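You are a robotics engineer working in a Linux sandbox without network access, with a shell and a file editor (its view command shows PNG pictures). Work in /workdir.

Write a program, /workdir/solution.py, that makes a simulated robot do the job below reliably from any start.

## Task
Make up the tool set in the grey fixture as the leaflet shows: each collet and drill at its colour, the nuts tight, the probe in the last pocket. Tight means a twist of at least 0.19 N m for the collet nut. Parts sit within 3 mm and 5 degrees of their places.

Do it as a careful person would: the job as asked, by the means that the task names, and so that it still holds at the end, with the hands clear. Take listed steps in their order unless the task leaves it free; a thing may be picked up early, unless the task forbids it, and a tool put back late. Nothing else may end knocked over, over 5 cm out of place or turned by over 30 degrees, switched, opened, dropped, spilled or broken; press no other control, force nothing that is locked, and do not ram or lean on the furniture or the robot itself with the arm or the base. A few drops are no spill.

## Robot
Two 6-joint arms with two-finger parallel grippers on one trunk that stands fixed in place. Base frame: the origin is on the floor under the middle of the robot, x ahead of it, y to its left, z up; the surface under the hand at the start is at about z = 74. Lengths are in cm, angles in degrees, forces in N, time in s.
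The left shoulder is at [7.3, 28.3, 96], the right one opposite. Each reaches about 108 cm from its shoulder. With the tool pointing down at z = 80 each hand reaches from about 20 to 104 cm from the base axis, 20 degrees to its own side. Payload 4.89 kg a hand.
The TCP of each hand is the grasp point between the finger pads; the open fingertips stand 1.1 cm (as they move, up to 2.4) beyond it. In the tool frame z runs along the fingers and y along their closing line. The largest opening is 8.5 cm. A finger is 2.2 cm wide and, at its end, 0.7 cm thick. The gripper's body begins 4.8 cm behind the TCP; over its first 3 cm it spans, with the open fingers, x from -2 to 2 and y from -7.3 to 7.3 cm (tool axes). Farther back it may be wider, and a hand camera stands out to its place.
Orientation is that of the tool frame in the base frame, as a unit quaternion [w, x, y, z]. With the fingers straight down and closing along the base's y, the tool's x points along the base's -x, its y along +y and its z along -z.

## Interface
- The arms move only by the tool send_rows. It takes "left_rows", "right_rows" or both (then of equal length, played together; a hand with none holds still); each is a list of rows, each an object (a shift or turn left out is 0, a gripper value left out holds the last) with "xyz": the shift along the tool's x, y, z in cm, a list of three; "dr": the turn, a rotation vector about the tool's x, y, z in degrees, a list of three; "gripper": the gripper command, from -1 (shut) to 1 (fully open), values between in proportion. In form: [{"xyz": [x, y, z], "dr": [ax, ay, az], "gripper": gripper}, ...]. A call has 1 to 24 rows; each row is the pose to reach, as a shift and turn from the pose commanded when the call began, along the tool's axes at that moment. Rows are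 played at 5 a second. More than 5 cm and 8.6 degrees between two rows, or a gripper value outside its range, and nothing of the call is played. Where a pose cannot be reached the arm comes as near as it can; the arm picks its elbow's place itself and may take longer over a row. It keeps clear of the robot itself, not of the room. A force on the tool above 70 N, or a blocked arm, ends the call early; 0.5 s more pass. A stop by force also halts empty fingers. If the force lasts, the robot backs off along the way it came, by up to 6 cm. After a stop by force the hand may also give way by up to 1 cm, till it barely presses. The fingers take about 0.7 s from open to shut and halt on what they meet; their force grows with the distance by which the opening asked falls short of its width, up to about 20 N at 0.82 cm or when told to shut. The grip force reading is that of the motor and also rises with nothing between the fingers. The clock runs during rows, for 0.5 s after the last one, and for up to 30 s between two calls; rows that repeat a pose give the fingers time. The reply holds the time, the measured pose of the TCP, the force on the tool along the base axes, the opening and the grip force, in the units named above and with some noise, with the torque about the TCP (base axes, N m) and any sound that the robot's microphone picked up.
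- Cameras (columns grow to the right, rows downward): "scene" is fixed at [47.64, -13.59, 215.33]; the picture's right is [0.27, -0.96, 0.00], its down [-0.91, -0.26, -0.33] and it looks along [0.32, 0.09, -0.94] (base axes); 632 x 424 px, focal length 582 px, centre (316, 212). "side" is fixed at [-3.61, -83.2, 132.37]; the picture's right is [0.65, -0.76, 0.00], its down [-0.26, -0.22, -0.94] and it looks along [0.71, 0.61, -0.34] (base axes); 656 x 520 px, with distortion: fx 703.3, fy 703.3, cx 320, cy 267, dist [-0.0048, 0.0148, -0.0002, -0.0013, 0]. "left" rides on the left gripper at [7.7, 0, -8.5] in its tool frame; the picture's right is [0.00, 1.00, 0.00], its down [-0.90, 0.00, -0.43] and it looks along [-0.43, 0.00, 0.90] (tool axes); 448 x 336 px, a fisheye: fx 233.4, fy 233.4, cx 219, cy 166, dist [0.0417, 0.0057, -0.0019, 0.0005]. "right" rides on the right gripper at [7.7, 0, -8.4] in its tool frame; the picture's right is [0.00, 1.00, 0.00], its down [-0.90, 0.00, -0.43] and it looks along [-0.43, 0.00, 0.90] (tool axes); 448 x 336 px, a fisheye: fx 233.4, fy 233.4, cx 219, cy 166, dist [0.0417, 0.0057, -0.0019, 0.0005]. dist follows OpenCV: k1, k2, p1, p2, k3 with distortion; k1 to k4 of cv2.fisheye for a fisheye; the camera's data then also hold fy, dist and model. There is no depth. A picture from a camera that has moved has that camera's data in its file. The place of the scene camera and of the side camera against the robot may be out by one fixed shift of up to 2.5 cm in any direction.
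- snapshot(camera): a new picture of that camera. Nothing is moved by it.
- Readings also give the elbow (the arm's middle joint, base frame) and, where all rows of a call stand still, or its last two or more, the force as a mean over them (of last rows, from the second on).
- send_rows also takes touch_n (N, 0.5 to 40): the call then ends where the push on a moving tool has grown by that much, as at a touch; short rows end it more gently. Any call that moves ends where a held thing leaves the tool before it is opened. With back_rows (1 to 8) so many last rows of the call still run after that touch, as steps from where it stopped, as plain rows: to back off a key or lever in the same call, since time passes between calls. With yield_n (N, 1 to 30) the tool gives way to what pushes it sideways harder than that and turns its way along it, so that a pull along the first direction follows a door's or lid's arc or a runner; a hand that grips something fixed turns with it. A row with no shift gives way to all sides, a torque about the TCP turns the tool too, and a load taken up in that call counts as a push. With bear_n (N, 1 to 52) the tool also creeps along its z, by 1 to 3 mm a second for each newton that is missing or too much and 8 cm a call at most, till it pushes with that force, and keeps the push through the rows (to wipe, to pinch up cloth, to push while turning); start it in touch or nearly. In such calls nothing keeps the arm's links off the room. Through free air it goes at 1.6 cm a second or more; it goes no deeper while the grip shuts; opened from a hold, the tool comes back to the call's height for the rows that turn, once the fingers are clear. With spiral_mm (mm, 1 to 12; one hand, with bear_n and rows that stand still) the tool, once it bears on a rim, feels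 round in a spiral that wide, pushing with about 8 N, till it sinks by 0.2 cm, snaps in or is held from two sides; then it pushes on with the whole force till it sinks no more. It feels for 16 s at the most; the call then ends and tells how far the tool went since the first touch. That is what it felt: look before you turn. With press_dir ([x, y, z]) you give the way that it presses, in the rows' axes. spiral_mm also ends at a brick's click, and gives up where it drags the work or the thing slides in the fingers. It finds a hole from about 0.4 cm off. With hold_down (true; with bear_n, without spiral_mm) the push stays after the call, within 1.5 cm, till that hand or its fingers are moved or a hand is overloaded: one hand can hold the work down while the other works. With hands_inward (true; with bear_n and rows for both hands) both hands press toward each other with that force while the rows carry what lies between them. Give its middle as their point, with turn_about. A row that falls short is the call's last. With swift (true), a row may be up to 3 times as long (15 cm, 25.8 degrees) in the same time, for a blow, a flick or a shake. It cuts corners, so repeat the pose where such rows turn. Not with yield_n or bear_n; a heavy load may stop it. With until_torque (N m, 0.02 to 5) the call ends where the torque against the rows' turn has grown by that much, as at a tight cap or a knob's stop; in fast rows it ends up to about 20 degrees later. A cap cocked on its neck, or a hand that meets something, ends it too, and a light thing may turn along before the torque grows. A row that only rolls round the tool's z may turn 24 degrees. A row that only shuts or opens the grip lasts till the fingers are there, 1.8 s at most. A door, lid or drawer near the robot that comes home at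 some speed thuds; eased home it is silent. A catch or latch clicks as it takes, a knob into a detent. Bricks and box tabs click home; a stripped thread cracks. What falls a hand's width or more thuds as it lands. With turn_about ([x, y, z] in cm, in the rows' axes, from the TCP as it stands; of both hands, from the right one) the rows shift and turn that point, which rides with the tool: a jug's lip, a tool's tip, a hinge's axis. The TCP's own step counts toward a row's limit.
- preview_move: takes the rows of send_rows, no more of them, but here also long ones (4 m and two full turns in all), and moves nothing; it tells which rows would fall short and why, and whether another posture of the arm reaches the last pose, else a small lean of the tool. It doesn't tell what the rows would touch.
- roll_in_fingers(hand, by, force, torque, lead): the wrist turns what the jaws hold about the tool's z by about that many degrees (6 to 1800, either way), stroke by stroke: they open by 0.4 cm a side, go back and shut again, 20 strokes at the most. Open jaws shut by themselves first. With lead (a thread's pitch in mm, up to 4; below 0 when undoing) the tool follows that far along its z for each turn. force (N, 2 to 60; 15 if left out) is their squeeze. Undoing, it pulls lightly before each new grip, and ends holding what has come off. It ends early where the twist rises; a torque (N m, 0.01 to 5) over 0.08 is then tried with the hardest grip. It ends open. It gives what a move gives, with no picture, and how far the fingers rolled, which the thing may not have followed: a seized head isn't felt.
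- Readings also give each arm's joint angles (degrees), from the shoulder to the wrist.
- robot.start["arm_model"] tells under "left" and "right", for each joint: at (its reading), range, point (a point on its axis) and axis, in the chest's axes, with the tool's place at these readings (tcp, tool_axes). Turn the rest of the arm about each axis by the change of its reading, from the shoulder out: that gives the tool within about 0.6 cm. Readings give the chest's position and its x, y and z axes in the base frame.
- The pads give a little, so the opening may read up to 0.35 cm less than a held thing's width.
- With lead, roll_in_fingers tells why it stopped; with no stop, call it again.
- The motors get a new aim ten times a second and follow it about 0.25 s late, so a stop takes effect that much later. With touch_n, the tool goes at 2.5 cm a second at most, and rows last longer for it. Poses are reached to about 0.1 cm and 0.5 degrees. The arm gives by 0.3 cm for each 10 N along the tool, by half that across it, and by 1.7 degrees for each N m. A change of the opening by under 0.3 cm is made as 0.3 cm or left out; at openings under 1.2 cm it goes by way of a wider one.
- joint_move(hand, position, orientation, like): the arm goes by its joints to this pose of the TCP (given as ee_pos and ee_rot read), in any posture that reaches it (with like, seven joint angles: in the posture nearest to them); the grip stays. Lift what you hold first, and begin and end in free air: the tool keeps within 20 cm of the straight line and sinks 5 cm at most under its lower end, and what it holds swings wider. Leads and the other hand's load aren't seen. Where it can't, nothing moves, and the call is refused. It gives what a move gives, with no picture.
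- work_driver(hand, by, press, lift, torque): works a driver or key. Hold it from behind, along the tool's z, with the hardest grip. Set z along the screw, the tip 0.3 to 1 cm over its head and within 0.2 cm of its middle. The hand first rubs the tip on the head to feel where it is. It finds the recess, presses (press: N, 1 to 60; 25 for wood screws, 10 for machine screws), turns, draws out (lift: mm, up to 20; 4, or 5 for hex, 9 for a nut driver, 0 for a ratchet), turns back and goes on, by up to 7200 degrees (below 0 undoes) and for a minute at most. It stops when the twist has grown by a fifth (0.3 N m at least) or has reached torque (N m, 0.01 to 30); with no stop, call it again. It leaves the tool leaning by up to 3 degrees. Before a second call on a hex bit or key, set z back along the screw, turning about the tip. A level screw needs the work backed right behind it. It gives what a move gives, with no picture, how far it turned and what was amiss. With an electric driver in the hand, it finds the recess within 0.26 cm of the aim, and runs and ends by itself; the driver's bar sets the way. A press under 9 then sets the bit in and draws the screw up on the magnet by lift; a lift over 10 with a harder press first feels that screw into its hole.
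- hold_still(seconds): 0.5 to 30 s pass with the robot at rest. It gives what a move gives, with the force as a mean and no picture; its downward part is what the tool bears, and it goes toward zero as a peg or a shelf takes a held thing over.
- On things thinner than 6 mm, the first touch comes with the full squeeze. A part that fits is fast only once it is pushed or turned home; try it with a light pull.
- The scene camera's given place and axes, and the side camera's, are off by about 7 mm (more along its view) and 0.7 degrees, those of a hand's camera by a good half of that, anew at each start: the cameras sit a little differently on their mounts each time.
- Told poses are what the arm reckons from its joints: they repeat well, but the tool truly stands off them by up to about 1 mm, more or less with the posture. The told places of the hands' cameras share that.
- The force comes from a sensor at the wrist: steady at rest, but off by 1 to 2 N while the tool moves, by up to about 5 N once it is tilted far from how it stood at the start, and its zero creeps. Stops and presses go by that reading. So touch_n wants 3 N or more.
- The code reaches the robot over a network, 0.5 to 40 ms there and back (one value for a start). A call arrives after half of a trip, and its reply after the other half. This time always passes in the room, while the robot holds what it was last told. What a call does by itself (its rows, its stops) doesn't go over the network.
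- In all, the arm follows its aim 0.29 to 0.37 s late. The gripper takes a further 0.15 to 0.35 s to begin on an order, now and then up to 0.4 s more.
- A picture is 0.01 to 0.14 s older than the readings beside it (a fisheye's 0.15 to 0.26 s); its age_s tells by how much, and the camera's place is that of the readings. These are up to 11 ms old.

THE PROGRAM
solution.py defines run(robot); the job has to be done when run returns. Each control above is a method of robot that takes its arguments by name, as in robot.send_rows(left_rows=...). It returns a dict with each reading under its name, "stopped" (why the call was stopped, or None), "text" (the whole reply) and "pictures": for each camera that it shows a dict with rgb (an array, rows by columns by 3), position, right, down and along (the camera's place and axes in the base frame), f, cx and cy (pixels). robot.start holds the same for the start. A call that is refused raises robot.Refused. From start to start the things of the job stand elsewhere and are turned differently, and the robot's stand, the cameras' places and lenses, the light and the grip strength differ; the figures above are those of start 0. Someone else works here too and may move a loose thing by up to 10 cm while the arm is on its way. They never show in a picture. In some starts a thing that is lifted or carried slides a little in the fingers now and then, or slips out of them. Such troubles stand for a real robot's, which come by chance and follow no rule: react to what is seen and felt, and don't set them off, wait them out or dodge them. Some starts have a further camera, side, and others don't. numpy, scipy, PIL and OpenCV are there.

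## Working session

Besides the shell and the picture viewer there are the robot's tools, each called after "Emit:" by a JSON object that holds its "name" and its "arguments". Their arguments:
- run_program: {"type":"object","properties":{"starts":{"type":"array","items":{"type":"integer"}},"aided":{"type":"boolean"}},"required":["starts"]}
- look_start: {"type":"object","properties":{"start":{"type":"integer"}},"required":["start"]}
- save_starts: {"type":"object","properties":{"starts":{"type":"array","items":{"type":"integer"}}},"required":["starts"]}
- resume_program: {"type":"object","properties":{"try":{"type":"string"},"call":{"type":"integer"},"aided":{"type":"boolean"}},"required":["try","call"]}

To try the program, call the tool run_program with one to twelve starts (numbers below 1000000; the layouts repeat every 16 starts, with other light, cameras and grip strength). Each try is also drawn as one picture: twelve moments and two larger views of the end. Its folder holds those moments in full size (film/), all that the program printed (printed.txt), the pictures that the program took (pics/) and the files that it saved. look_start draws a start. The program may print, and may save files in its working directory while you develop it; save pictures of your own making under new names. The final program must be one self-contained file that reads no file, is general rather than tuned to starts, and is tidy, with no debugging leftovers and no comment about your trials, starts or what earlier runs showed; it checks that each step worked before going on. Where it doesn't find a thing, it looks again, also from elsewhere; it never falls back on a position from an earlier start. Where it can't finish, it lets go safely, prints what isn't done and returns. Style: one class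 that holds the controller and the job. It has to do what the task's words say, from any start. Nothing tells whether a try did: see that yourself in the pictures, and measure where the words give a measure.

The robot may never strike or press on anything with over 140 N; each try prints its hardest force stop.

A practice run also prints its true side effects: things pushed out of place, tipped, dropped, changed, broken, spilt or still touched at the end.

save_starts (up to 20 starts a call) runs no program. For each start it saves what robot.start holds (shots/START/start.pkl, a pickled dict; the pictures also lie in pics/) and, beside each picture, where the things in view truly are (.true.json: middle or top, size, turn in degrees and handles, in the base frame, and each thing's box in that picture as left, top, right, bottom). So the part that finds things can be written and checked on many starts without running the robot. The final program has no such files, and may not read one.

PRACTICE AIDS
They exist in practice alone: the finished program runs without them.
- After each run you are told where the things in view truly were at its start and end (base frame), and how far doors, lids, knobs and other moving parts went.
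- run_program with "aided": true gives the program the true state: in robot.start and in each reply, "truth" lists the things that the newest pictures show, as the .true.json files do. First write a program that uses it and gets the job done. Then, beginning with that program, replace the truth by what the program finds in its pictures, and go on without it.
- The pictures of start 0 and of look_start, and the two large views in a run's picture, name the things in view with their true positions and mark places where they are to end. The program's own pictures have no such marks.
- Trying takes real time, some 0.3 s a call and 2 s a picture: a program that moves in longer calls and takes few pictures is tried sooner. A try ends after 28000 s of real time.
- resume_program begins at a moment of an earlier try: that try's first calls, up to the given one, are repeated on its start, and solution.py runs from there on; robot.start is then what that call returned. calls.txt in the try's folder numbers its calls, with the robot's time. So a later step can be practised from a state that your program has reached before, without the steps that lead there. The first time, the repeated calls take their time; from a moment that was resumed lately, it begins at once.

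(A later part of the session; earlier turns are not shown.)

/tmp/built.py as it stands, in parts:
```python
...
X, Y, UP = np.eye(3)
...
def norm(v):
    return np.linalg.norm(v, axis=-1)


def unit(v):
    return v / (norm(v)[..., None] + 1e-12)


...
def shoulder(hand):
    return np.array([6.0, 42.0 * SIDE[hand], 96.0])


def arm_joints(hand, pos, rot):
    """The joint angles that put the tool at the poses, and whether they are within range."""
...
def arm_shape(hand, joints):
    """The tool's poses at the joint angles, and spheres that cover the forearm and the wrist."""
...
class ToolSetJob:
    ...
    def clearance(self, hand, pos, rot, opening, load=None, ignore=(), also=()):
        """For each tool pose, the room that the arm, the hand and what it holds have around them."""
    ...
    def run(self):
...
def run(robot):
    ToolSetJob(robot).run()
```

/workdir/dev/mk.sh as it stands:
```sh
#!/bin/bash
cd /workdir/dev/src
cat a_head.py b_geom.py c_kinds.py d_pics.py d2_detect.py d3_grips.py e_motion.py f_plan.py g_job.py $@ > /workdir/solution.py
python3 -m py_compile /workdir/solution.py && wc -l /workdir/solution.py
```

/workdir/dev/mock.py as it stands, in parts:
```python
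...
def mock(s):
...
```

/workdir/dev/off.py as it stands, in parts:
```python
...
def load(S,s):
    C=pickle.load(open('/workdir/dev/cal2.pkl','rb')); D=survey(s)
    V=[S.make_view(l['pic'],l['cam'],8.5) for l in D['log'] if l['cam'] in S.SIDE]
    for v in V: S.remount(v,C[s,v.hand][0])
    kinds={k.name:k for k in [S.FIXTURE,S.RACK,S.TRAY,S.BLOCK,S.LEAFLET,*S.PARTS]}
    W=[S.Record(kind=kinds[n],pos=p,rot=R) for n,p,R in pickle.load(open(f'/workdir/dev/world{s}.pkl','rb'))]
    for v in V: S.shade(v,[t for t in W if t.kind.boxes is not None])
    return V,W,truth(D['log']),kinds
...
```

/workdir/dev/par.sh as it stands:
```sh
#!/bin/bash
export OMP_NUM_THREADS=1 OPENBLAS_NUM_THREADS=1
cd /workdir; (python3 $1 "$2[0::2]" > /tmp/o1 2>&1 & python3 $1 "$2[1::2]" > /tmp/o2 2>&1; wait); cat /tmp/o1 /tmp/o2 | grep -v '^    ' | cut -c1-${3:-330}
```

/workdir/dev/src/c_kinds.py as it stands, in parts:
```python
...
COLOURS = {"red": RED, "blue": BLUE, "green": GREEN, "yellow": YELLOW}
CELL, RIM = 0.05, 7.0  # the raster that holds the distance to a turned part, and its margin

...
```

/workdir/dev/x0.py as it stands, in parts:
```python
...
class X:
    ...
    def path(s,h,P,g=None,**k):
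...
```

```bash
cd /workdir; cat dev/src/g_job.py dev/src/z_dev.py dev/mock.py dev/off.py
```

```text
    # ----------------------------------------------------------------------------- handling

    def inspect(self, hand, thing):
        """Look closely at a part with the hand that is to work on it."""
        self.set_grip(hand, OPEN)
        side_on = thing.kind.family == "drill" and thing.rot[2, 2] > 0.7
        target = thing.pos + thing.rot[:, 2] * (thing.kind.length / 2 if thing.kind.length < 11 else 7.9)
        views = self.look_around(hand, target, (-45, 45), 40 if side_on else 62)
        self.refind(thing, views, turning=any(thing is other for other in self.loose(thing.kind)))
        return views

    def pick(self, plan, views):
        """Grip a part as planned, after a last look to see that it is still there."""
        hand, thing = plan.hand, plan.thing
        self.set_grip(hand, plan.opening)
        need(self.travel(hand, plan.pos + STAND_OFF * plan.way, plan.rot), f"no way to the {thing.kind.name}")
        view, pos, rot = self.snap(hand), thing.pos, thing.rot
        self.refind(Record(**vars(thing)), [view])
        self.refind(thing, [*views, view])
        change = thing.rot @ rot.T
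        pos, rot = thing.pos + change @ (plan.pos - pos), change @ plan.rot
        self.glide(hand, pos + (STAND_OFF - 1) * plan.way, rot)
        self.way_out = plan.way
        need(not self.glide(hand, pos, step=0.5, touch_n=6), f"the fingers met something at the {thing.kind.name}")
        width = self.set_grip(hand, 0)
        need(plan.width - 0.55 < width < plan.width + 0.3 and width > 0.15, f"the fingers missed the {thing.kind.name}")
        pos, rot = self.pose(hand)
        axis = unit(thing.rot[:, 2] @ rot * [1, 0, 1])
        self.load[hand] = Record(kind=thing.kind, pos=(thing.pos - pos) @ rot * [1, 0, 1], rot=frame(axis, np.cross(Y, axis)), width=width)
        self.things = without(self.things, [thing])

    def held(self, hand):
        """The part in the hand, where it is now."""
        (pos, rot), load = self.pose(hand), self.load[hand]
        return Record(kind=load.kind, pos=pos + rot @ load.pos, rot=rot @ load.rot)

    def check_load(self, hand):
        """See and feel whether the part is still in the hand, and whether it has slid or turned there."""
        load = self.load[hand]
        need(self.reading[f"{hand}_grip_width"] > 0.5 * load.width, f"the {load.kind.name} slipped out")
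        view, (pos, rot) = self.snap(hand), self.pose(hand)
        options = [self.held(hand), self.held(hand)]
        fit(options[1], [view], [[*0.4 * rot[:, 0], 0, 0, 0], [*0.4 * rot[:, 2], 0, 0, 0], [0, 0, 0, *5 * rot[:, 1]]],
            (0.8, 0.6, 0.4, 0.3, 0.2, 0.12))
        if belief(options[1], [view]) > belief(options[0], [view]) + 0.15:
            load.pos, load.rot = (options[1].pos - pos) @ rot, rot.T @ options[1].rot

    def carry(self, hand, goal, rise):
        """Bring the held part over the goal. Returns the plan for putting it there."""
        load = self.load[hand]
        for _ in range(2):
            grip = Record(pos=load.pos[None], rot=load.rot[None], width=load.width)
            give = Record(**{key: column[0] for key, column in vars(self.holds(hand, goal, grip, rise)).items()})
            need(np.isfinite(give.score), f"the {load.kind.name} can't be put down as it is held")
            need(self.travel(hand, give.pos + rise * UP, give.rot), f"no way with the {load.kind.name}")
            before = load.pos
            self.check_load(hand)
            if load.pos is before:
                break
        return give

    def release(self, hand, give):
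        """Let go and draw back. Returns the part where it was let go."""
        thing = self.held(hand)
        self.set_grip(hand, give.opening)
        self.load[hand] = None
        self.things.append(thing)
        self.way_out = None
        self.glide(hand, self.aim[hand][0] + STAND_OFF * give.way)
        return thing

    def stage(self, things, goal, rise):
        """Lay one of the parts down on a free spot from where it can go to the goal."""
        takes = []
        for thing, hand in itertools.product(things, SIDE):
            for grip in grips_for(thing.kind.family, thing.kind.radius):
                take = self.holds(hand, thing, grip, self.lift_for(thing))
                rating = take.score + 0.3 * grip.merit - 0.004 * np.abs(np.abs(grip.pitch) - 90)
                takes.append((rating.max(), thing, hand))
        rating, thing, hand = max(takes, key=lambda take: take[0])
        need(np.isfinite(rating), f"no grip on the {thing.kind.name}")
        views = self.inspect(hand, thing)
        for spot in self.free_spots(thing, goal):
            plan = self.transfer(thing, spot, 3.0, [hand])
            if plan and self.transfer(spot, goal, rise):
                self.pick(plan, views)
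                self.glide(hand, self.aim[hand][0] + self.lift_for(thing) * UP)
                give = self.carry(hand, spot, 3.0)
                self.glide(hand, give.pos - 0.2 * UP, step=0.4, touch_n=4)
                self.set_down(self.release(hand, give))
                return
        raise Trouble(f"no spot to lay the {thing.kind.name} down")

    def free_spots(self, thing, goal):
        """Poses lying on the bare table with room around them, the handiest first."""
        kind, overview = thing.kind, self.overview
        x, y, angle = grid(np.arange(-30, 12, 3.0), np.arange(-66, 67, 3.0), np.arange(0, 360, 20.0))
        middles = self.fixture.pos + np.c_[x, y, np.full(len(x), kind.radius)]
        axes = heading(angle)
        line = middles[:, None] + np.linspace(-0.5, 0.5, 5)[:, None] * kind.length * axes[:, None]
        cells = np.clip((line - overview.corner)[..., :2] / PITCH, 0, np.array(overview.shape) - 1).astype(int)
        inland = cv2.distanceTransform(np.pad(overview.table[1:-1, 1:-1], 1).astype(np.uint8), cv2.DIST_L2, 3) * PITCH
        lifted = line + 2 * FAR * UP
        room = np.min([np.minimum(distance_to(other, line), distance_to(other, lifted)).min(1)
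                       for other in without(self.things, [thing])], axis=0)
        home = np.where(middles[:, 1:2] > goal.pos[1], shoulder("left"), shoulder("right")) - middles
        cost = (0.02 * norm(middles - middle_of(thing)) + 0.02 * norm(middles - goal.pos) + 0.03 * np.abs(norm(home) - 80)
                - dot(axes, unit(home)) - 0.35 * np.minimum(room - kind.radius, 5))
        fine = np.flatnonzero((inland[cells[..., 0], cells[..., 1]].min(1) > 6) & (room > kind.radius + 2))
        cost = cost[fine] + 0.1 * self.random.random(len(fine))
        for _ in range(min(25, len(fine))):
            best = fine[cost.argmin()]
            cost += 0.6 * (norm(middles[fine] - middles[best]) < 7) + 9 * (fine == best)
            rot = frame(axes[best], UP)
            yield Record(kind=kind, rot=rot, pos=middles[best] - rot @ kind.middle)

    # -------------------------------------------------------------------------------- steps

    def bring(self, station, kind):
        """Put a part of the kind at its station."""
        _, loose, high = HEIGHTS[kind.family]
        goal, rise = Record(kind=kind, pos=station.pos + loose * UP, rot=np.eye(3)), high - loose
        for _ in range(6):
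            need(self.loose(kind), f"no {kind.name} is to be seen")
            plans = [plan for thing in self.loose(kind) if (plan := self.transfer(thing, goal, rise))]
            if not plans:
                self.stage(self.loose(kind), goal, rise)
                continue
            plan = max(plans, key=lambda plan: plan.score)
            if kind.family in ("drill", "nut"):
                self.centre(plan.hand, station)
                goal.pos = station.pos + loose * UP
            views = self.inspect(plan.hand, plan.thing)
            plan = self.transfer(plan.thing, goal, rise, [plan.hand])
            if plan:
                break
        need(plan, f"no way to bring the {kind.name}")
        hand = plan.hand
        self.pick(plan, views)
        self.glide(hand, self.aim[hand][0] + self.lift_for(plan.thing) * UP)
        give = self.carry(hand, goal, rise)
        self.glide(hand, give.pos, step=0.4, touch_n=4 if kind.length < 11 else 7)
        short = self.pose(hand)[0][2] - give.pos[2]
        if short > 0.8:
            self.glide(hand, give.pos + rise * UP)
            raise Trouble(f"the {kind.name} didn't go in")
        part = self.release(hand, give)
        part.pos, part.rot = station.pos + (loose + short) * UP, np.eye(3)
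        station.parts.append(part)
        return part, hand

    def centre(self, hand, station):
        """Measure where the station's axis is for this hand, by its collet."""
        collet = station.parts[1]
        self.inspect(hand, collet)
        for thing in [station, *station.parts]:
            thing.pos = np.r_[collet.pos[:2], thing.pos[2]]

    def height_of(self, hand, part):
        """Measure how far a part at a station stands above its place."""
        views = [self.snap(hand)]
        seat = TABLE + HEIGHTS[part.kind.family][0]
        options = [Record(kind=part.kind, pos=np.r_[part.pos[:2], seat + above], rot=np.eye(3)) for above in (0, 0.7)]
        for option in options:
            fit(option, views, [[0.04, 0, 0, 0, 0, 0], [0, 0.04, 0, 0, 0, 0], [0, 0, 0.5, 0, 0, 0]], (0.4, 0.3, 0.2, 0.12))
        best = max(options, key=lambda option: belief(option, views))
        part.pos = np.r_[part.pos[:2], best.pos[2]]
        return best.pos[2] - seat, belief(best, views)

    def twist_felt(self, hand, part):
        """The torque on the hand about the part's axis."""
        self.reading = self.robot.hold_still(seconds=0.6)
        lever = (self.pose(hand)[0] - part.pos) / 100
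        return self.reading[f"{hand}_torque"][2] + np.cross(lever, self.reading[f"{hand}_wrist_force"])[2]

    def screw(self, part, grip, angle, limit, lead=0.0):
        """Turn a part clockwise in strokes, bearing down on it, till it resists or has gone through the angle.

        Returns the hand, how far it turned and the twist felt at the end.
        """
        stroke = self.stroke_for(part, grip)
        hand, gone, twist, wide = stroke.hand, 0.0, 0.0, grip.width + 1.2
        self.set_grip(hand, wide)
        need(self.travel(hand, stroke.pos[0] + STAND_OFF * stroke.way[0], stroke.rot[0]), f"no way to the {part.kind.name}")
        self.way_out = stroke.way[0]
        need(not self.glide(hand, stroke.pos[0], step=0.5, touch_n=6), f"the fingers met something at the {part.kind.name}")
        for _ in range(60):
            zero = self.twist_felt(hand, part)
            need(abs(self.set_grip(hand, 0) - grip.width) < 0.5, f"the fingers missed the {part.kind.name}")
            sunk = np.minimum(lead * (gone + 7.5 * np.arange(len(stroke.pos))) / 360, 0.5)
            pos = stroke.pos - (0.12 + sunk[:, None]) * UP
            self.play(hand, pos, stroke.rot, until_torque=limit)
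            last = int(norm(turn_between(stroke.rot, self.pose(hand)[1])).argmin())
            twist = self.twist_felt(hand, part) - zero
            if twist > 0.6 * limit and lead:
                more = slice(last, last + 4)
                self.play(hand, pos[more], stroke.rot[more])
                last, twist = min(last + 3, len(pos) - 1), self.twist_felt(hand, part) - zero
            gone += 7.5 * last
            self.set_grip(hand, wide)
            if gone >= angle or twist > (TIGHT if lead else limit):
                break
            self.play(hand, stroke.pos[last::-1] - sunk[last] * UP, stroke.rot[last::-1])
        self.glide(hand, self.aim[hand][0] + STAND_OFF * stroke.way[last])
        self.way_out = None
        return hand, gone, twist

    def fill(self, station, kind):
        """One step of the leaflet at one station, checked by sight."""
        part, hand = self.bring(station, kind)
        if kind.family in ("holder", "probe"):
            for _ in range(3):
                if self.height_of(hand, part)[0] < 0.28:
                    break
                grip = grips(3.16, [10.6], [1.3], 35) if kind is HOLDER else grips(4.0, [11.2], [1.3], 35)
                hand, _, _ = self.screw(part, grip, 190, 0.13)
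        elif kind is NUT:
            hand, _, twist = self.screw(part, grips(4.15, [1.3], [1.6], 35), 2000, 0.14, THREAD)
            need(twist > TIGHT, "the nut doesn't come tight")
        above, sure = self.height_of(hand, part)
        part.pos = station.pos + HEIGHTS[kind.family][0] * UP

    def run(self):
        self.survey()
        tools, last = self.stations[:4], self.stations[4]
        steps = [(station, HOLDER) for station in tools] + [(station, COLLETS[station.name]) for station in tools]
        steps += [(station, DRILLS[station.name]) for station in tools] + [(station, NUT) for station in tools]
        for station, kind in steps + [(last, PROBE)]:
            self.fill(station, kind)
        self.clear_hands()


def run(robot):
    ToolSetJob(robot).run()


def run(robot):
    import sys, pickle, time, traceback, functools
    out = open("out.txt", "w", buffering=1)
    sys.stdout = out
    np.set_printoptions(precision=2, suppress=True, linewidth=200)
    log, state = [], Record(depth=0, truth=[], calls=0)

    class Spy:
        start = robot.start
        def __getattr__(s, name):
            def call(**args):
                r = getattr(robot, name)(**args)
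                state.calls += 1
                if r.get("truth"): state.truth = r["truth"]
                entry = dict(n=state.calls, name=name, args={k: v for k, v in args.items() if "rows" not in k},
                             read={k: v for k, v in r.items() if k not in ("pictures", "truth")})
                if name == "snapshot":
                    pic = dict(r["pictures"][args["camera"]]); pic["rgb"] = cv2.imencode(".png", np.asarray(pic["rgb"]))[1]
                    pack = lambda t: t and (t.kind.name, t.pos, t.rot)
                    entry.update(pic=pic, truth=r.get("truth"), read={k: v for k, v in job.reading.items() if k not in ("pictures", "truth")},
                                 by=[f.name for f in traceback.extract_stack()[:-1] if f.name not in ("traced",)][-6:],
                                 mount={h: m.copy() for h, m in job.mount.items()}, things=[pack(t) for t in job.things],
                                 load={h: pack(t) for h, t in job.load.items()})
                log.append(entry)
                if r.get("stopped"): print("  " * state.depth + f"#{state.calls} stopped: {r['stopped']}")
                return r
            return call

    def true_of(t):
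        name = lambda n: n.replace('collet holder','holder').replace('setting ','').replace('collet nut','nut').replace('-topped','').replace('-banded','')
        c = [q for q in state.truth if name(q["name"]) == t.kind.name]
        if not c: return ""
        q = min(c, key=lambda q: norm(middle_of(t) - q["centre"]))
        return f" err{middle_of(t) - q['centre']}t{q.get('tilt', 0)}"

    def show(v):
        if isinstance(v, Record):
            if hasattr(v, "kind"): return f"{v.kind.name}{middle_of(v)}t{np.degrees(np.arccos(np.clip(v.rot[2, 2], -1, 1))):.0f}" + true_of(v)
            if hasattr(v, "parts"): return v.name
            if hasattr(v, "thing"): return f"plan({v.hand} {show(v.thing)} z{v.rot[:, 2]} cam{v.rot[2, 0]:.1f} w{v.width} o{v.opening:.1f} s{v.score:.2f})"
            if hasattr(v, "way") and hasattr(v, "hand"): return f"stroke({v.hand} {len(v.pos)} z{v.rot[0][:, 2]} cam{v.rot[0][2, 0]:.1f})"
            return getattr(v, "name", "_")
        if isinstance(v, (list, tuple)): return "[" + ",".join(show(x) for x in v[:5]) + "]"
        return f"{v:.2f}" if isinstance(v, (float, np.floating)) else str(v)

    def trace(name, before):
        plain = getattr(ToolSetJob, name)
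        def traced(self, *a, **k):
            if before: print("  " * state.depth + f"#{state.calls} t{self.reading.get('t', 0):.0f} {name} " + " ".join(show(x) for x in a))
            state.depth += before
            try: r = plain(self, *a, **k)
            except Trouble as e:
                if not hasattr(e, "told"): print("  " * state.depth + f"#{state.calls} TROUBLE in {name}: {e}"); e.told = 1
                raise
            finally: state.depth -= before
            if name == "refind": print("  " * state.depth + f"refind {show(a[0])} b{belief(a[0], a[1]):.2f} n{len(a[1])}")
            elif name == "check_load": print("  " * state.depth + f"load {show(self.held(a[0]))} w{self.reading[a[0] + '_grip_width']}")
            elif name == "take_stock": print("\n".join("    " + show(t) + f" b{getattr(t, 'belief', 0):.2f}" for t in self.things))
            elif r is not None and name not in ("inspect", "carry"): print("  " * state.depth + f"-> {name} {show(r)}" + (" " + show(a[1]) if name == "height_of" else ""))
            return r
        setattr(ToolSetJob, name, traced)

    for name in "survey fill stage pick screw recover drag insert".split():
        if hasattr(ToolSetJob, name): trace(name, 1)
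    for name in "take_stock refind check_load release height_of twist_felt stroke_for inspect carry bring".split():
        if hasattr(ToolSetJob, name): trace(name, 0)
    job = ToolSetJob(Spy())
    t0 = time.time()
    try:
        job.run()
    except BaseException:
        traceback.print_exc(file=out)
    print(f"END calls {state.calls} sim {job.reading.get('t')} real {time.time() - t0:.0f} cpu {time.process_time():.0f}")
    pickle.dump(log, open("log.pkl", "wb"))
import sys; sys.path.insert(0,'/workdir/dev')
from off import *
import traceback
S=build(ALL); globals().update(vars(S))
class Fake:
    def __init__(s):
        s.p={h:(np.array([52,68.*SIDE[h],110]),frame(-UP,heading(180.+30*SIDE[h]))) for h in SIDE}; s.w=dict.fromkeys(SIDE,8.5); s.t=0; s.n=0; s.expect=0; s.start=s.read(); s.low=9
    def read(s):
        r={'stopped':None,'t':s.t}
        for h in SIDE:
            q=Rotation.from_matrix(s.p[h][1]).as_quat(); r.update({f'{h}_ee_pos':s.p[h][0],f'{h}_ee_rot':q[[3,0,1,2]],f'{h}_grip_width':s.w[h],f'{h}_wrist_force':[0,0,0],f'{h}_torque':[0,0,0]})
        return r
    def hold_still(s,seconds): s.t+=seconds; s.n+=1; return s.read()
    def send_rows(s,left_rows=None,right_rows=None,**o):
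        h,rows=('left',left_rows) if left_rows else ('right',right_rows); p0,R0=s.p[h]; s.n+=1
        for r in rows:
            p,R=p0+R0@r['xyz'],R0@turn(r['dr']); a,b=arm_joints(h,p,R),arm_joints(h,*s.p[h])
            assert norm(p-s.p[h][0])<5 and norm(turn_between(s.p[h][1],R))<8.6,'row too long'
            if not a[1] and (a[0]<JOINT_RANGE[0]-3).any()|(a[0]>JOINT_RANGE[1]+3).any() or np.abs(a[0]-b[0]).max()>25: print('   !! joints',a[0],b[0],[f.name for f in traceback.extract_stack()[-5:-1]])
            s.p[h]=p,R; s.t+=.2
            if 'gripper' in r: s.w[h]=(r['gripper']+1)*4.25 or s.expect
        s.t+=.5
        return s.read()
def mock(s):
    J0=world(S,s); R=Fake(); J=ToolSetJob(R); J.things=J0.things; J.fixture=F=J0.fixture
    J.stations=[Record(name=n,pos=F.pos+F.rot@p-7.5*UP,parts=[]) for n,p in zip([*COLOURS,'last'],POCKETS)]
    lo=F.pos-[38,70,0]; T=np.zeros((272,560)); T[int(((60 if F.pos[0]<92 else 65)-lo[0])/PITCH):,12:-12]=1
    J.overview=Record(corner=lo*[1,1,0],shape=T.shape,table=T)
    for t in J.things:
        if t.kind.boxes is None: J.set_down(t)
    J.survey=lambda *a:None; J.snap=lambda h:1; J.refind=lambda t,v,**k:need(v,'no view'); J.check_load=lambda h:None
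    st=Record(n=0,o=[])
    def height(h,p): st.n+=1; return (0.6 if st.n==1 and p.kind.length>12 else 0),1
    J.height_of=height
    J.twist_felt=lambda h,p: 0.3 if R.w[h]<4.3 and p.kind is NUT else 0
    for name in ('pick','screw','fill','stroke_for','stage','drag','recover'):
        if not hasattr(J,name): continue
        def wrap(f,name=name):
            def g(*a,**k):
                if name=='pick': R.expect=a[0].width; p=a[0]; st.o.append(f"{p.hand[0]}{np.degrees(np.arccos(np.clip(-p.rot[:,2]@p.thing.rot[:,2],-1,1)))*np.sign(p.rot[:,0]@p.thing.rot[:,2]):.0f}/{p.score:.1f}"+(f"w{p.width}" if p.thing.kind.length>12 and p.width!=4.6 else ''))
                if name=='screw': R.expect=a[1].width
                if name=='fill': st.n=0; st.o.append('|'+a[1].family[0])
                if name in('stage','drag'): st.o.append(name)
                if name=='recover': st.o.append(f'[{sys.exc_info()[1]}]')
                r=f(*a,**k)
                if name=='stroke_for': st.o.append(f'{r.hand[0].upper()}{len(r.pos)}')
                return r
            return g
        setattr(J,name,wrap(getattr(J,name)))
    return J,R,st
if __name__=='__main__':
  for s in eval(sys.argv[1]):
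    J,R,st=mock(s); t0=time.time()
    try: J.run()
    except Trouble as e: st.o.append(f'FAIL {e}'); pickle.dump(0,open('/tmp/x','wb'))
    print(s,f'{time.time()-t0:.0f}s sim{R.t:.0f} n{R.n}',' '.join(st.o),flush=True)
import sys,pickle,glob,numpy as np,cv2,time,types,os
sys.path.insert(0,'/workdir')
np.set_printoptions(linewidth=220,suppress=True,precision=2)
def build(parts):
    src=''.join(open(f'/workdir/dev/src/{p}').read() for p in parts)
    open('/tmp/built.py','w').write(src)
    m=types.ModuleType('S'); exec(compile(src,'/tmp/built.py','exec'),m.__dict__); return m
def survey(s):
    return pickle.load(open(glob.glob(f'/workdir/runs/01[123]_start{16+s}/log.pkl')[0],'rb'))
def truth(log):
    T={}
    for l in log:
        for t in l.get('truth') or []: T[t['name'],tuple(t['centre'])]=t
    return list(T.values())
COL={0:(255,255,255),1:(0,255,255),2:(255,255,0),3:(255,0,255),4:(0,0,255),5:(255,128,0),6:(0,255,0),7:(255,255,0),8:(255,0,0),9:(0,0,255)}
def overlay(S,v,things,s=2,free=False):
    im=np.ascontiguousarray(np.clip(v.colour*255,0,255).astype('u1'))
    if free: im[v.free==0]=im[v.free==0]//2+np.array([60,0,0],'u1')
    im=cv2.resize(im,None,fx=s,fy=s,interpolation=cv2.INTER_CUBIC)
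    for t in things:
        P,_,_,m=S.contour(t,v.pos); px=S.project(v,P); ok=S.in_sight(v,P,px)
        for p,k in zip(px[ok],m[ok]): cv2.circle(im,tuple(np.round((p+.5)*s-.5).astype(int).tolist()),1 if s>=2 else 0,COL[int(k)],-1)
    return im
def sheet(ims,nc,name='v/a.png'):
    ims=list(ims)
    while len(ims)%nc: ims.append(ims[0]*0)
    cv2.imwrite('/workdir/'+name,np.vstack([np.hstack(ims[k:k+nc]) for k in range(0,len(ims),nc)])[...,::-1])
def short(n): return n.replace('collet holder','holder').replace('setting ','').replace('collet nut','nut').replace('-topped','').replace('-banded','')
def crops(S,t,views,n=8,size=200,edges=True):
    out=[]
    for v in S.views_of(t,views,n):
        c=S.project(v,S.middle_of(t)); r=max(14,v.focal*(t.kind.length/2+1.2)/S.norm(S.middle_of(t)-v.pos)); k=size/2/r
        M=np.array([[k,0,size/2-k*c[0]],[0,k,size/2-k*c[1]]])
        im=cv2.warpAffine(np.clip(v.colour*255,0,255).astype('u1'),M,(size,size),flags=cv2.INTER_CUBIC)
        P,_,_,m=S.contour(t,v.pos); px=S.project(v,P); ok=S.in_sight(v,P,px)
        for p,q in zip(px[ok],m[ok]):
            x,y=np.round(M@[*p,1]).astype(int); 
            if edges and 0<=x<size-1 and 0<=y<size-1: im[y:y+2,x:x+2]=COL[int(q)]
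        out.append(im)
    return out+[np.zeros((size,size,3),'u1')]*(n-len(out))
def load(S,s):
    C=pickle.load(open('/workdir/dev/cal2.pkl','rb')); D=survey(s)
    V=[S.make_view(l['pic'],l['cam'],8.5) for l in D['log'] if l['cam'] in S.SIDE]
    for v in V: S.remount(v,C[s,v.hand][0])
    kinds={k.name:k for k in [S.FIXTURE,S.RACK,S.TRAY,S.BLOCK,S.LEAFLET,*S.PARTS]}
    W=[S.Record(kind=kinds[n],pos=p,rot=R) for n,p,R in pickle.load(open(f'/workdir/dev/world{s}.pkl','rb'))]
    for v in V: S.shade(v,[t for t in W if t.kind.boxes is not None])
    return V,W,truth(D['log']),kinds
ALL=['a_head.py','b_geom.py','c_kinds.py','d_pics.py','d2_detect.py','d3_grips.py','e_motion.py','f_plan.py','g_job.py']
def world(S,s):
    kinds={k.name:k for k in [S.FIXTURE,S.RACK,S.TRAY,S.BLOCK,S.LEAFLET,*S.PARTS]}
    W=[S.Record(kind=kinds[n],pos=p,rot=R) for n,p,R in pickle.load(open(f'/workdir/dev/world{s}.pkl','rb')) if 'drill' not in n or 'block' in n]
    for t in truth(survey(s)['log']):
        if 'drill' in t['name']: W.append(S.Record(kind=kinds[short(t['name'])],pos=np.array([*t['centre'][:2],74.6]),rot=np.eye(3)))
    class R: start={f'{h}_ee_{k}':v for h in S.SIDE for k,v in (('pos',[52,68*S.SIDE[h],110]),('rot',[0,0,1,0]))}
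    J=S.ToolSetJob(R); J.things=W; J.fixture=W[0]
    return J
def plan_view(S,things,c,half=13,px=260,extra=None):
    k=px/(2*half); r,q=np.indices((px,px)); P=np.dstack([c[0]+half-r/k,c[1]+half-q/k,np.zeros((px,px))])
    im=np.full((px,px,3),235,'u1')
    for z in (74.5,75.2,76.2,77,79,81):
        P[...,2]=z
        for t in things:
            m=S.distance_to(t,P)<0; g=int(200-(z-74)*14)
            im[m]=(g,g,255) if t.kind is S.RACK else (g,g,g) if t.kind.boxes is not None else (255,g-40,g-60) if t.kind is S.PROBE else (g-40,180,g-40)
    if extra is not None:
        for x,y,z,rad in extra:
            if z<83: cv2.circle(im,(int((c[1]+half-y)*k),int((c[0]+half-x)*k)),max(1,int(rad*k)),(0,0,0),1)
    im[:2]=0; im[:,:2]=0
    return im
```

```bash
cd /workdir; export OMP_NUM_THREADS=1; time python3 dev/mock.py "[5]"; echo rc $?; ls -la dev/par.sh dev/mock.py
```

```text
rc 0
-rw-r--r-- 1 agent agent 3391 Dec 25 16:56 dev/mock.py
-rwxr-xr-x 1 agent agent  216 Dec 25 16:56 dev/par.sh
real	0m0.571s
user	0m0.505s
sys	0m0.072s
```

```bash
cd /workdir; export OMP_NUM_THREADS=1; sed -i "s/globals().update(vars(S))/globals().update({k:v for k,v in vars(S).items() if not k.startswith('__')})/" dev/mock.py; time python3 dev/mock.py "[5]"
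```

```text
5 24s sim276 n109 |h l-45/2.7 L21 |h r-45/2.6 L21 |h r-45/2.5 L20 |h stage l90/1.3 l40/2.2 FAIL no way with the holder
real	0m24.958s
user	0m24.569s
sys	0m0.375s
```

```bash
cd /workdir; export OMP_NUM_THREADS=1; cat > /tmp/t.py <<'E'
import sys; sys.path.insert(0,'/workdir/dev')
from mock import *
J,R,st=mock(5)
orig=J.route
def route(hand,pos,rot):
    r=orig(hand,pos,rot)
    if r is None:
        a=J.aim[hand]
        print('NOROUTE',hand,a[0],a[1][:,2],arm_joints(hand,*a),pos,rot[:,2],arm_joints(hand,pos,rot))
        print(J.clearance(hand,np.array([a[0],pos]),np.array([a[1],rot]),J.opening[hand],J.load[hand]))
        for place,axes in (a,(pos,rot)):
            home = unit((shoulder(hand) - place) * [1, 1, 0])
            raised = np.array([place] + [place + rise * (UP + back * home) for rise in (5, 11, 19) for back in (0, 0.7)])
            j,f=arm_joints(hand,raised,axes); print(np.c_[j,f,J.clearance(hand,raised,np.array([axes]*7),J.opening[hand],J.load[hand])])
            p,r_,_=arm_shape(hand,j); print(norm(p-raised))
    return r
J.route=route
try: J.run()
except Trouble as e: print(e)
E
python3 /tmp/t.py
```

```text
NOROUTE left [80.91 55.96 79.09] [ 0.77  0.   -0.64] (array([-27.2 ,  50.85, 103.93, 201.45,  69.5 , -18.28]), np.True_) [89.79 -5.21 92.7 ] [ 0.08 -0.64 -0.77] (array([ 12.49,  64.42,  34.2 , 114.63,  52.84, 115.4 ]), np.True_)
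[1.6  0.92]
[[-27.2   50.85 103.93 201.45  69.5  -18.28   1.     2.1 ]
 [-27.2   44.69 105.02 196.38  69.5  -18.28   1.     3.  ]
 [-28.28  42.19 111.32 199.9   68.72 -19.08   1.     3.  ]
 [-27.2   37.71 105.16 189.54  69.5  -18.28   1.     3.  ]
 [-29.78  31.16 118.75 195.88  67.63 -20.2    1.     3.  ]
 [-27.2   29.46 103.35 179.47  69.5  -18.28   1.     3.  ]
 [-32.24  15.12 125.93 186.28  65.88 -22.07   1.     3.  ]]
[0. 0. 0. 0. 0. 0. 0.]
[[ 12.49  64.42  34.2  114.63  52.84 115.4    1.     1.2 ]
 [ 12.49  63.18  29.31 108.49  52.84 115.4    1.     3.  ]
 [ 11.79  55.27  44.5  115.26  52.65 114.56   1.     3.  ]
 [ 12.49  63.97  18.96  98.94  52.84 115.4    1.     3.  ]
 [ 10.87  45.98  52.61 113.4   52.41 113.44   1.     3.  ]
 [ 12.49  67.79   0.    83.8   52.84 115.4    0.     3.  ]
 [  9.48  35.31  58.82 107.91  52.07 111.74   1.     3.  ]]
[0.   0.   0.   0.   0.   1.57 0.  ]
no way with the holder
```

```bash
cd /workdir; sed -i "s/CELL, RIM = 0.05, 7.0/CELL, RIM = 0.05, 9.5/" dev/src/c_kinds.py; time dev/par.sh dev/mock.py "range(16)" 700
```

```text
0 9s sim162 n66 |h l-60/2.4 L21 |h stage l105/0.3 l45/2.5 L21 |h stage FAIL no grip on the holder
2 11s sim191 n78 |h l-45/2.7 L21 |h r-45/2.6 R20 |h r-60/1.5 R21 |h stage FAIL no grip on the holder
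4 9s sim226 n94 |h l-45/2.9 L21 |h l-55/2.3 L20 |h stage r-75/2.4 r-45/2.4 L16 |h stage FAIL no grip on the holder
6 102s sim1057 n434 |h l-45/2.6 L21 |h l-60/2.1 L21 |h stage r-105/2.0 r-45/2.5 R21 |h stage l105/1.8 l40/2.1 R21 |c l-30/2.8 |c r-30/2.8 |c r-30/2.8 |c stage l90/1.3 l75/2.0 |d l-40/2.8 |d r-40/2.8 |d l-40/3.0 |d l-40/2.9 |n l-35/2.8 L21 |n l-35/2.8 L21 |n l-35/2.7 R20 |n r-35/2.8 R21 |p stage r105/1.5w4.0 r-45/2.7 R18
8 103s sim1023 n418 |h l-45/2.8 L21 |h stage r90/2.0 r45/2.5 L21 |h stage l-90/1.8 l40/2.4 R21 |h stage l-90/1.4 l40/2.1 R21 |c l-30/2.8 |c l25/2.5 |c l-30/2.9 |c r-30/2.6 |d l-40/2.8 |d r-40/2.8 |d l-40/2.9 |d l-40/2.9 |n l-35/2.7 L21 |n l-35/2.8 L21 |n l-35/2.7 R20 |n r-35/2.7 R21 |p r-20/2.1w4.0 R18
10 10s sim255 n99 |h r-45/2.7 L21 |h l45/2.6 L21 |h stage r90/1.4 r45/2.5 R21 |h stage FAIL no grip on the holder
12 85s sim941 n382 |h r45/2.7 L21 |h r45/2.4 L21 |h stage l-90/2.1 l40/2.3 R21 |h stage l105/1.7 l40/2.1 R21 |c l-30/2.7 |c l-20/2.5 |c l-30/2.9 |c r-30/2.7 |d r-40/2.8 |d r-40/2.8 |d l-40/3.0 |d l-40/2.9 |n l-35/2.8 L21 |n l-35/2.8 L21 |n l-35/2.8 R20 |n r-35/2.8 R21 |p stage FAIL no grip on the probe
14 5s sim208 n81 |h l-60/2.5 L21 |h l-50/2.1 R21 |h r-60/0.6 R21 |h stage FAIL no grip on the holder
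1 7s sim210 n83 |h l-45/2.5 L21 |h l60/1.1 L20 |h r-60/1.1 L16 |h stage FAIL no grip on the holder
3 9s sim190 n73 |h r-45/2.7 R20 |h stage l-90/2.2 r-50/2.3 R21 |h stage FAIL no grip on the holder
5 97s sim1010 n410 |h l-45/2.7 L21 |h r-45/2.6 L21 |h r-45/2.5 L20 |h stage l90/1.3 l40/2.2 R21 |c l-30/2.9 |c l-25/2.6 |c stage l-90/1.4 l-75/1.4 |c r-30/2.7 |d l-40/2.8 |d r-40/2.8 |d l-40/3.0 |d l-40/2.9 |n l-35/2.8 L21 |n l-35/2.7 L21 |n l-35/2.8 L19 |n r-35/2.8 R21 |p r-45/2.7 R18
7 6s sim174 n70 |h r-55/2.2 L21 |h stage l105/1.7 l45/2.5 R20 |h stage FAIL no grip on the holder
9 9s sim235 n97 |h r-45/2.7 L21 |h l-45/2.4 L20 |h stage r-105/1.8 r-45/2.4 R21 |h stage FAIL no grip on the holder
11 18s sim173 n66 |h l-45/2.7 L21 |h r45/2.6 L21 |h r55/2.5 FAIL no way with the holder
13 5s sim127 n54 |h l-45/2.8 L21 |h r-45/2.5 L21 |h stage FAIL no grip on the holder
15 14s sim232 n96 |h l-45/2.8 L21 |h l45/2.6 L21 |h stage l-75/2.3 l45/2.3 L18 |h stage FAIL no grip on the holder
real	5m35.738s
user	8m6.727s
sys	0m13.713s
```

```bash
cd /workdir; dev/mk.sh z_dev.py
```

```text
1385 /workdir/solution.py
```

Emit:
{"name": "run_program", "arguments": {"starts": [5], "aided": true}}

```text
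start 5: the program ran to its end; ended at 586 s after 274 calls; force stops 0; side effects: none; picture: runs/016_start5/film.png
truly, at the start (base frame, cm): collet holder middle [64.8, 28.9, 76.2], turned -73.0 degrees; red-topped collet middle [82.0, 13.0, 75.7], turned 36.0 degrees; red-banded drill middle [78.1, -9.1, 79.0], turned -91.0 degrees; collet holder middle [84.8, 42.6, 76.2], turned -20.0 degrees; blue-topped collet middle [83.8, 27.6, 75.7], turned -83.0 degrees; blue-banded drill middle [77.8, -19.1, 79.2], turned -91.0 degrees; collet holder middle [68.7, 44.6, 76.2], turned 148.0 degrees; green-topped collet middle [77.2, 1.5, 75.1], turned -7.0 degrees; green-banded drill middle [78.2, -4.1, 79.5], turned -91.0 degrees; collet holder middle [75.7, -44.8, 76.2], turned -177.0 degrees; yellow-topped collet middle [71.7, 22.8, 75.7], turned -3.0 degrees; yellow-banded drill middle [78.0, -14.1, 79.7], turned -91.0 degrees; setting probe middle [103.7, -32.7, 76.1], turned 52.0 degrees; collet nut middle [70.1, 12.3, 75.1], turned -112.0 degrees; collet nut middle [66.4, 4.5, 75.1], turned -39.0 degrees; collet nut middle [66.7, -3.0, 75.1], turned -70.0 degrees
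truly, at the end (base frame, cm): collet holder middle [90.0, 9.9, 81.0], turned -88.0 degrees; red-topped collet middle [82.0, 13.0, 75.7], turned 36.0 degrees; red-banded drill middle [78.1, -9.1, 79.0], turned -91.0 degrees; collet holder middle [90.0, -6.0, 81.0], turned -92.0 degrees; blue-topped collet middle [83.8, 27.6, 75.7], turned -83.0 degrees; blue-banded drill middle [77.8, -19.1, 79.2], turned -91.0 degrees; collet holder middle [90.0, 18.0, 81.0], turned -92.0 degrees; green-topped collet middle [77.2, 1.5, 75.1], turned -7.0 degrees; green-banded drill middle [78.2, -4.1, 79.5], turned -91.0 degrees; collet holder middle [90.0, 1.9, 81.0], turned -88.0 degrees; yellow-topped collet middle [71.7, 22.8, 75.7], turned -3.0 degrees; yellow-banded drill middle [78.0, -14.1, 79.7], turned -91.0 degrees; setting probe middle [103.7, -32.7, 76.1], turned 52.0 degrees; collet nut middle [70.1, 12.3, 75.1], turned -112.0 degrees; collet nut middle [66.4, 4.5, 75.1], turned -39.0 degrees; collet nut middle [66.7, -3.0, 75.1], turned -70.0 degrees
```

```bash
cd /workdir; cat runs/016_start5/out.txt | cut -c1-200
```

```text
#0 t0 survey 
    fixture[90.   2.  81.5]t0 b0.00
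    rack[ 81.03 -29.99  81.5 ]t0 b0.76
    drill block[ 78.01 -11.62  77.4 ]t0 b0.87
    rack[81.   34.01 81.5 ]t0 b0.70
    tray[77.32 14.85 75.4 ]t0 b0.97
    leaflet[118.27  10.51 100.08]t29 b0.00
    probe[103.94 -32.53  76.3 ]t89 err[0.24 0.17 0.2 ]t92 b0.73
    holder[84.71 42.56 76.32]t92 err[-0.09 -0.04  0.12]t90 b0.78
    holder[ 75.8  -44.86  76.32]t92 err[ 0.1  -0.06  0.12]t90 b0.76
    holder[68.79 44.57 76.26]t90 err[ 0.09 -0.03  0.06]t90 b0.76
    holder[64.78 28.92 76.35]t92 err[-0.02  0.02  0.15]t90 b0.71
    nut[ 68.43 -13.85  75.12]t0 err[  1.73 -10.85   0.02]t0 b0.94
    nut[70.09 12.33 75.12]t0 err[-0.01  0.03  0.02]t0 b0.93
    nut[66.67 -2.99 75.12]t0 err[-0.03  0.01  0.02]t0 b0.93
    nut[66.44  4.56 75.12]t0 err[0.04 0.06 0.02]t0 b0.92
    blue collet[83.77 27.58 75.75]t0 err[-0.03 -0.02  0.05]t0 b0.84
    green collet[77.23  1.53 75.21]t89 err[0.03 0.03 0.11]t83 b0.81
    red collet[81.95 12.99 75.75]t0 err[-0.05 -0.01  0.05]t0 b0.77
    yellow collet[71.69 22.84 75.75]t0 err[-0.01  0.04  0.05]t0 b0.53
    yellow drill[ 78.02 -14.1   79.76]t1 err[0.02 0.   0.06]t0 b0.71
    red drill[78.16 -9.08 79.01]t2 err[0.06 0.02 0.01]t0 b0.79
    green drill[78.31 -4.05 79.51]t2 err[0.11 0.05 0.01]t0 b0.65
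    blue drill[ 77.96 -19.12  79.26]t3 err[ 0.16 -0.02  0.06]t0 b0.56
#45 t96 fill red holder
  refind holder[68.7  44.56 76.26]t90 err[ 0.   -0.04  0.06]t90 b0.67 n2
  #52 t125 pick plan(left holder[68.7  44.56 76.26]t90 err[ 0.   -0.04  0.06]t90 z[ 0.6  -0.37 -0.71] cam0.7 w4.6 o6.8 s2.66) [_,_]
    refind holder[68.63 44.56 76.26]t90 err[-0.07 -0.04  0.06]t90 b0.75 n1
    refind holder[68.66 44.57 76.26]t90 err[-0.04 -0.03  0.06]t90 b0.70 n3
  load holder[90.06 18.02 89.57]t0 err[-0.14  0.12 -0.03]t0 w4.59
  -> release holder[90.02 18.03 81.81]t0 err[-0.08  0.13  0.11]t0
  -> bring [holder[90.   18.   81.82]t0 err[-0.1   0.1   0.12]t0,left]
  -> height_of [0.64,0.47] holder[90.   18.   81.64]t0 err[-0.1   0.1  -0.06]t0
  #67 t163 screw holder[90.   18.   81.64]t0 err[-0.1   0.1  -0.06]t0 _ 190 0.13
    -> stroke_for stroke(left 21 z[ 0.16  0.39 -0.91] cam-0.4)
    -> twist_felt 0.00
    -> twist_felt 0.29
  -> screw [left,150.00,0.29]
  -> height_of [-0.09,0.49] holder[90.   18.   80.91]t0 err[ 0.    0.   -0.09]t0
  -> height_of [-0.08,0.49] holder[90.   18.   80.92]t0 err[ 0.    0.   -0.08]t0
#78 t186 fill blue holder
  refind holder[64.78 28.9  76.35]t92 err[-0.02 -0.    0.15]t90 b0.59 n2
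  #86 t213 pick plan(right holder[64.78 28.9  76.35]t92 err[-0.02 -0.    0.15]t90 z[-0.2   0.64 -0.74] cam0.7 w4.6 o6.8 s2.55) [_,_]
    refind holder[64.79 28.92 76.35]t92 err[-0.01  0.02  0.15]t90 b0.61 n1
    refind holder[64.78 28.91 76.35]t92 err[-0.02  0.01  0.15]t90 b0.60 n3
  load holder[90.15 10.16 89.58]t1 err[-0.05 -0.04 -0.22]t2 w4.59
  load holder[90.08  9.97 89.76]t1 err[ 0.08 -0.03 -0.24]t4 w4.59
  -> release holder[90.01 10.03 81.73]t1 err[0.11 0.03 0.03]t0
  -> bring [holder[90.   10.   81.73]t0 err[0.1  0.   0.03]t0,right]
  -> height_of [0.59,0.53] holder[90.   10.   81.59]t0 err[ 0.1   0.   -0.11]t0
  #102 t242 screw holder[90.   10.   81.59]t0 err[ 0.1   0.   -0.11]t0 _ 190 0.13
    -> stroke_for stroke(left 21 z[ 0.26  0.34 -0.91] cam-0.4)
    -> twist_felt 0.04
    -> twist_felt -0.02
    -> twist_felt 0.02
    #116 stopped: stopped in row 3 (left hand): the torque grew by the amount asked; the commanded pose is now the measured one
    -> twist_felt -0.13
    -> twist_felt 0.01
    #122 stopped: stopped in row 4 (left hand): the torque grew by the amount asked; the commanded pose is now the measured one
    -> twist_felt -0.15
    -> twist_felt 0.00
    #128 stopped: stopped in row 4 (left hand): the torque grew by the amount asked; the commanded pose is now the measured one
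    -> twist_felt -0.15
    -> twist_felt 0.02
    #134 stopped: stopped in row 4 (left hand): the torque grew by the amount asked; the commanded pose is now the measured one
    -> twist_felt -0.12
    -> twist_felt 0.02
    #140 stopped: stopped in row 4 (left hand): the torque grew by the amount asked; the commanded pose is now the measured one
    -> twist_felt -0.20
    -> twist_felt 0.00
    #146 stopped: stopped in row 4 (left hand): the torque grew by the amount asked; the commanded pose is now the measured one
    -> twist_felt -0.15
    -> twist_felt 0.03
    #152 stopped: stopped in row 4 (left hand): the torque grew by the amount asked; the commanded pose is now the measured one
    -> twist_felt -0.15
  -> screw [left,195.00,-0.18]
  -> height_of [-0.15,0.51] holder[90.   10.   80.85]t0 err[-0.    0.1  -0.15]t0
  -> height_of [-0.16,0.51] holder[90.   10.   80.84]t0 err[-0.    0.1  -0.16]t0
#157 t331 fill green holder
  refind holder[ 75.76 -44.84  76.32]t92 err[ 0.06 -0.04  0.12]t90 b0.67 n2
  #164 t353 pick plan(right holder[ 75.76 -44.84  76.32]t92 err[ 0.06 -0.04  0.12]t90 z[ 0.72  0.05 -0.69] cam0.7 w4.6 o6.8 s2.49) [_,_]
    refind holder[ 75.75 -44.83  76.32]t92 err[ 0.05 -0.03  0.12]t90 b0.74 n1
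    refind holder[ 75.75 -44.84  76.32]t92 err[ 0.05 -0.04  0.12]t90 b0.69 n3
  load holder[90.17  1.95 89.57]t0 err[-0.13 -0.15 -0.03]t1 w4.59
  -> release holder[89.96  1.97 81.84]t0 err[-0.14 -0.13  0.14]t0
  -> bring [holder[90.    2.   81.84]t0 err[-0.1  -0.1   0.14]t0,right]
  -> height_of [0.65,0.47] holder[90.    2.   81.65]t0 err[-0.1  -0.1  -0.05]t0
  #178 t384 screw holder[90.    2.   81.65]t0 err[-0.1  -0.1  -0.05]t0 _ 190 0.13
    -> stroke_for stroke(left 20 z[ 0.41  0.41 -0.82] cam-0.6)
    -> twist_felt 0.09
    -> twist_felt 0.13
    -> twist_felt 0.07
    #191 stopped: stopped in row 4 (left hand): the torque grew by the amount asked; the commanded pose is now the measured one
    -> twist_felt 0.12
    -> twist_felt 0.08
    #197 stopped: stopped in row 5 (left hand): the torque grew by the amount asked; the commanded pose is now the measured one
    -> twist_felt -0.01
    -> twist_felt 0.03
    #203 stopped: stopped in row 6 (left hand): the torque grew by the amount asked; the commanded pose is now the measured one
    -> twist_felt -0.01
    -> twist_felt 0.02
    #209 stopped: stopped in row 6 (left hand): the torque grew by the amount asked; the commanded pose is now the measured one
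    -> twist_felt -0.01
  -> screw [left,202.50,-0.03]
  -> height_of [-0.08,0.51] holder[90.    2.   80.92]t0 err[-0.    0.1  -0.08]t0
  -> height_of [-0.07,0.53] holder[90.    2.   80.93]t0 err[-0.    0.1  -0.07]t0
#214 t448 fill yellow holder
  #214 t448 stage [holder[84.71 42.56 76.32]t92 err[-0.09 -0.04  0.12]t90] holder[89.99 -6.   81.8 ]t0 err[-0.01 -7.9   0.8 ]t0 7.90
    refind holder[84.57 42.56 76.32]t92 err[-0.23 -0.04  0.12]t90 b0.66 n2
    #220 t460 pick plan(left holder[84.57 42.56 76.32]t92 err[-0.23 -0.04  0.12]t90 z[-0.15 -0.35 -0.92] cam-0.0 w4.6 o6.8 s1.06) [_,_]
      refind holder[84.78 42.56 76.32]t92 err[-0.02 -0.04  0.12]t90 b0.60 n1
      refind holder[84.61 42.56 76.32]t92 err[-0.19 -0.04  0.12]t90 b0.60 n3
    load holder[92.91 46.98 78.91]t88 err[ 0.01  0.08 -0.09]t89 w4.56
    load holder[92.96 47.07 79.25]t90 err[ 0.06  0.07 -0.15]t90 w4.56
    #233 stopped: stopped in row 10 (left hand): the force on the tool changed by as much as was asked; the commanded pose now lies on the row's line, as far along as the tool got
    -> release holder[93.03 46.99 76.24]t90 err[ 0.03 -0.21 -0.06]t90
  refind holder[92.99 47.13 76.26]t90 err[-0.01 -0.07 -0.04]t90 b0.67 n2
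  #240 t500 pick plan(left holder[92.99 47.13 76.26]t90 err[-0.01 -0.07 -0.04]t90 z[ 0.77  0.   -0.64] cam-0.8 w4.6 o6.8 s2.30) [_,_]
    refind holder[92.93 47.21 76.26]t90 err[-0.07  0.01 -0.04]t90 b0.43 n1
    refind holder[92.99 47.16 76.26]t90 err[-0.01 -0.04 -0.04]t90 b0.63 n3
  load holder[90.   -5.99 89.86]t0 err[-0.    0.01  0.06]t1 w4.56
  -> release holder[89.99 -6.04 81.82]t0 err[-0.01 -0.04  0.12]t0
  -> bring [holder[89.99 -6.   81.82]t0 err[-0.01  0.    0.12]t0,left]
  -> height_of [0.68,0.46] holder[89.99 -6.   81.68]t0 err[-0.01  0.   -0.02]t0
  #254 t531 screw holder[89.99 -6.   81.68]t0 err[-0.01  0.   -0.02]t0 _ 190 0.13
    -> stroke_for stroke(right 21 z[-0.07  0.57 -0.82] cam-0.6)
    -> twist_felt 0.01
    -> twist_felt 0.21
  -> screw [right,150.00,0.20]
  -> height_of [-0.09,0.52] holder[89.99 -6.   80.91]t0 err[-0.01  0.   -0.09]t0
  -> height_of [-0.08,0.52] holder[89.99 -6.   80.92]t0 err[-0.01  0.   -0.08]t0
#267 t561 fill red red collet
Traceback (most recent call last):
  File "solution.py", line 1381, in run
    job.run()
    ~~~~~~~^^
  File "solution.py", line 1304, in run
    self.fill(station, kind)
    ~~~~~~~~~^^^^^^^^^^^^^^^
  File "solution.py", line 1362, in traced
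    try: r = plain(self, *a, **k)
             ~~~~~^^^^^^^^^^^^^^^
  File "solution.py", line 1285, in fill
    part, hand = self.bring(station, kind)
                 ~~~~~~~~~~^^^^^^^^^^^^^^^
  File "solution.py", line 1362, in traced
    try: r = plain(self, *a, **k)
             ~~~~~^^^^^^^^^^^^^^^
  File "solution.py", line 1208, in bring
    views = self.inspect(plan.hand, plan.thing)
  File "solution.py", line 1362, in traced
    try: r = plain(self, *a, **k)
             ~~~~~^^^^^^^^^^^^^^^
  File "solution.py", line 1084, in inspect
    self.refind(thing, views, turning=any(thing is other for other in self.loose(thing.kind)))
    ~~~~~~~~~~~^^^^^^^^^^^^^^^^^^^^^^^^^^^^^^^^^^^^^^^^^^^^^^^^^^^^^^^^^^^^^^^^^^^^^^^^^^^^^^^
  File "solution.py", line 1362, in traced
    try: r = plain(self, *a, **k)
             ~~~~~^^^^^^^^^^^^^^^
  File "solution.py", line 990, in refind
    before, turns = middle_of(thing), [4 * UP] if abs(thing.rot[2, 2]) < 0.7 else [X, Y] * (thing.kind.length > 5)
                                                                                  ~~~~~~~^~~~~~~~~~~~~~~~~~~~~~~~~
TypeError: can't multiply sequence by non-int of type 'numpy.bool'
END calls 274 sim 585.5 real 241 cpu 55
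```

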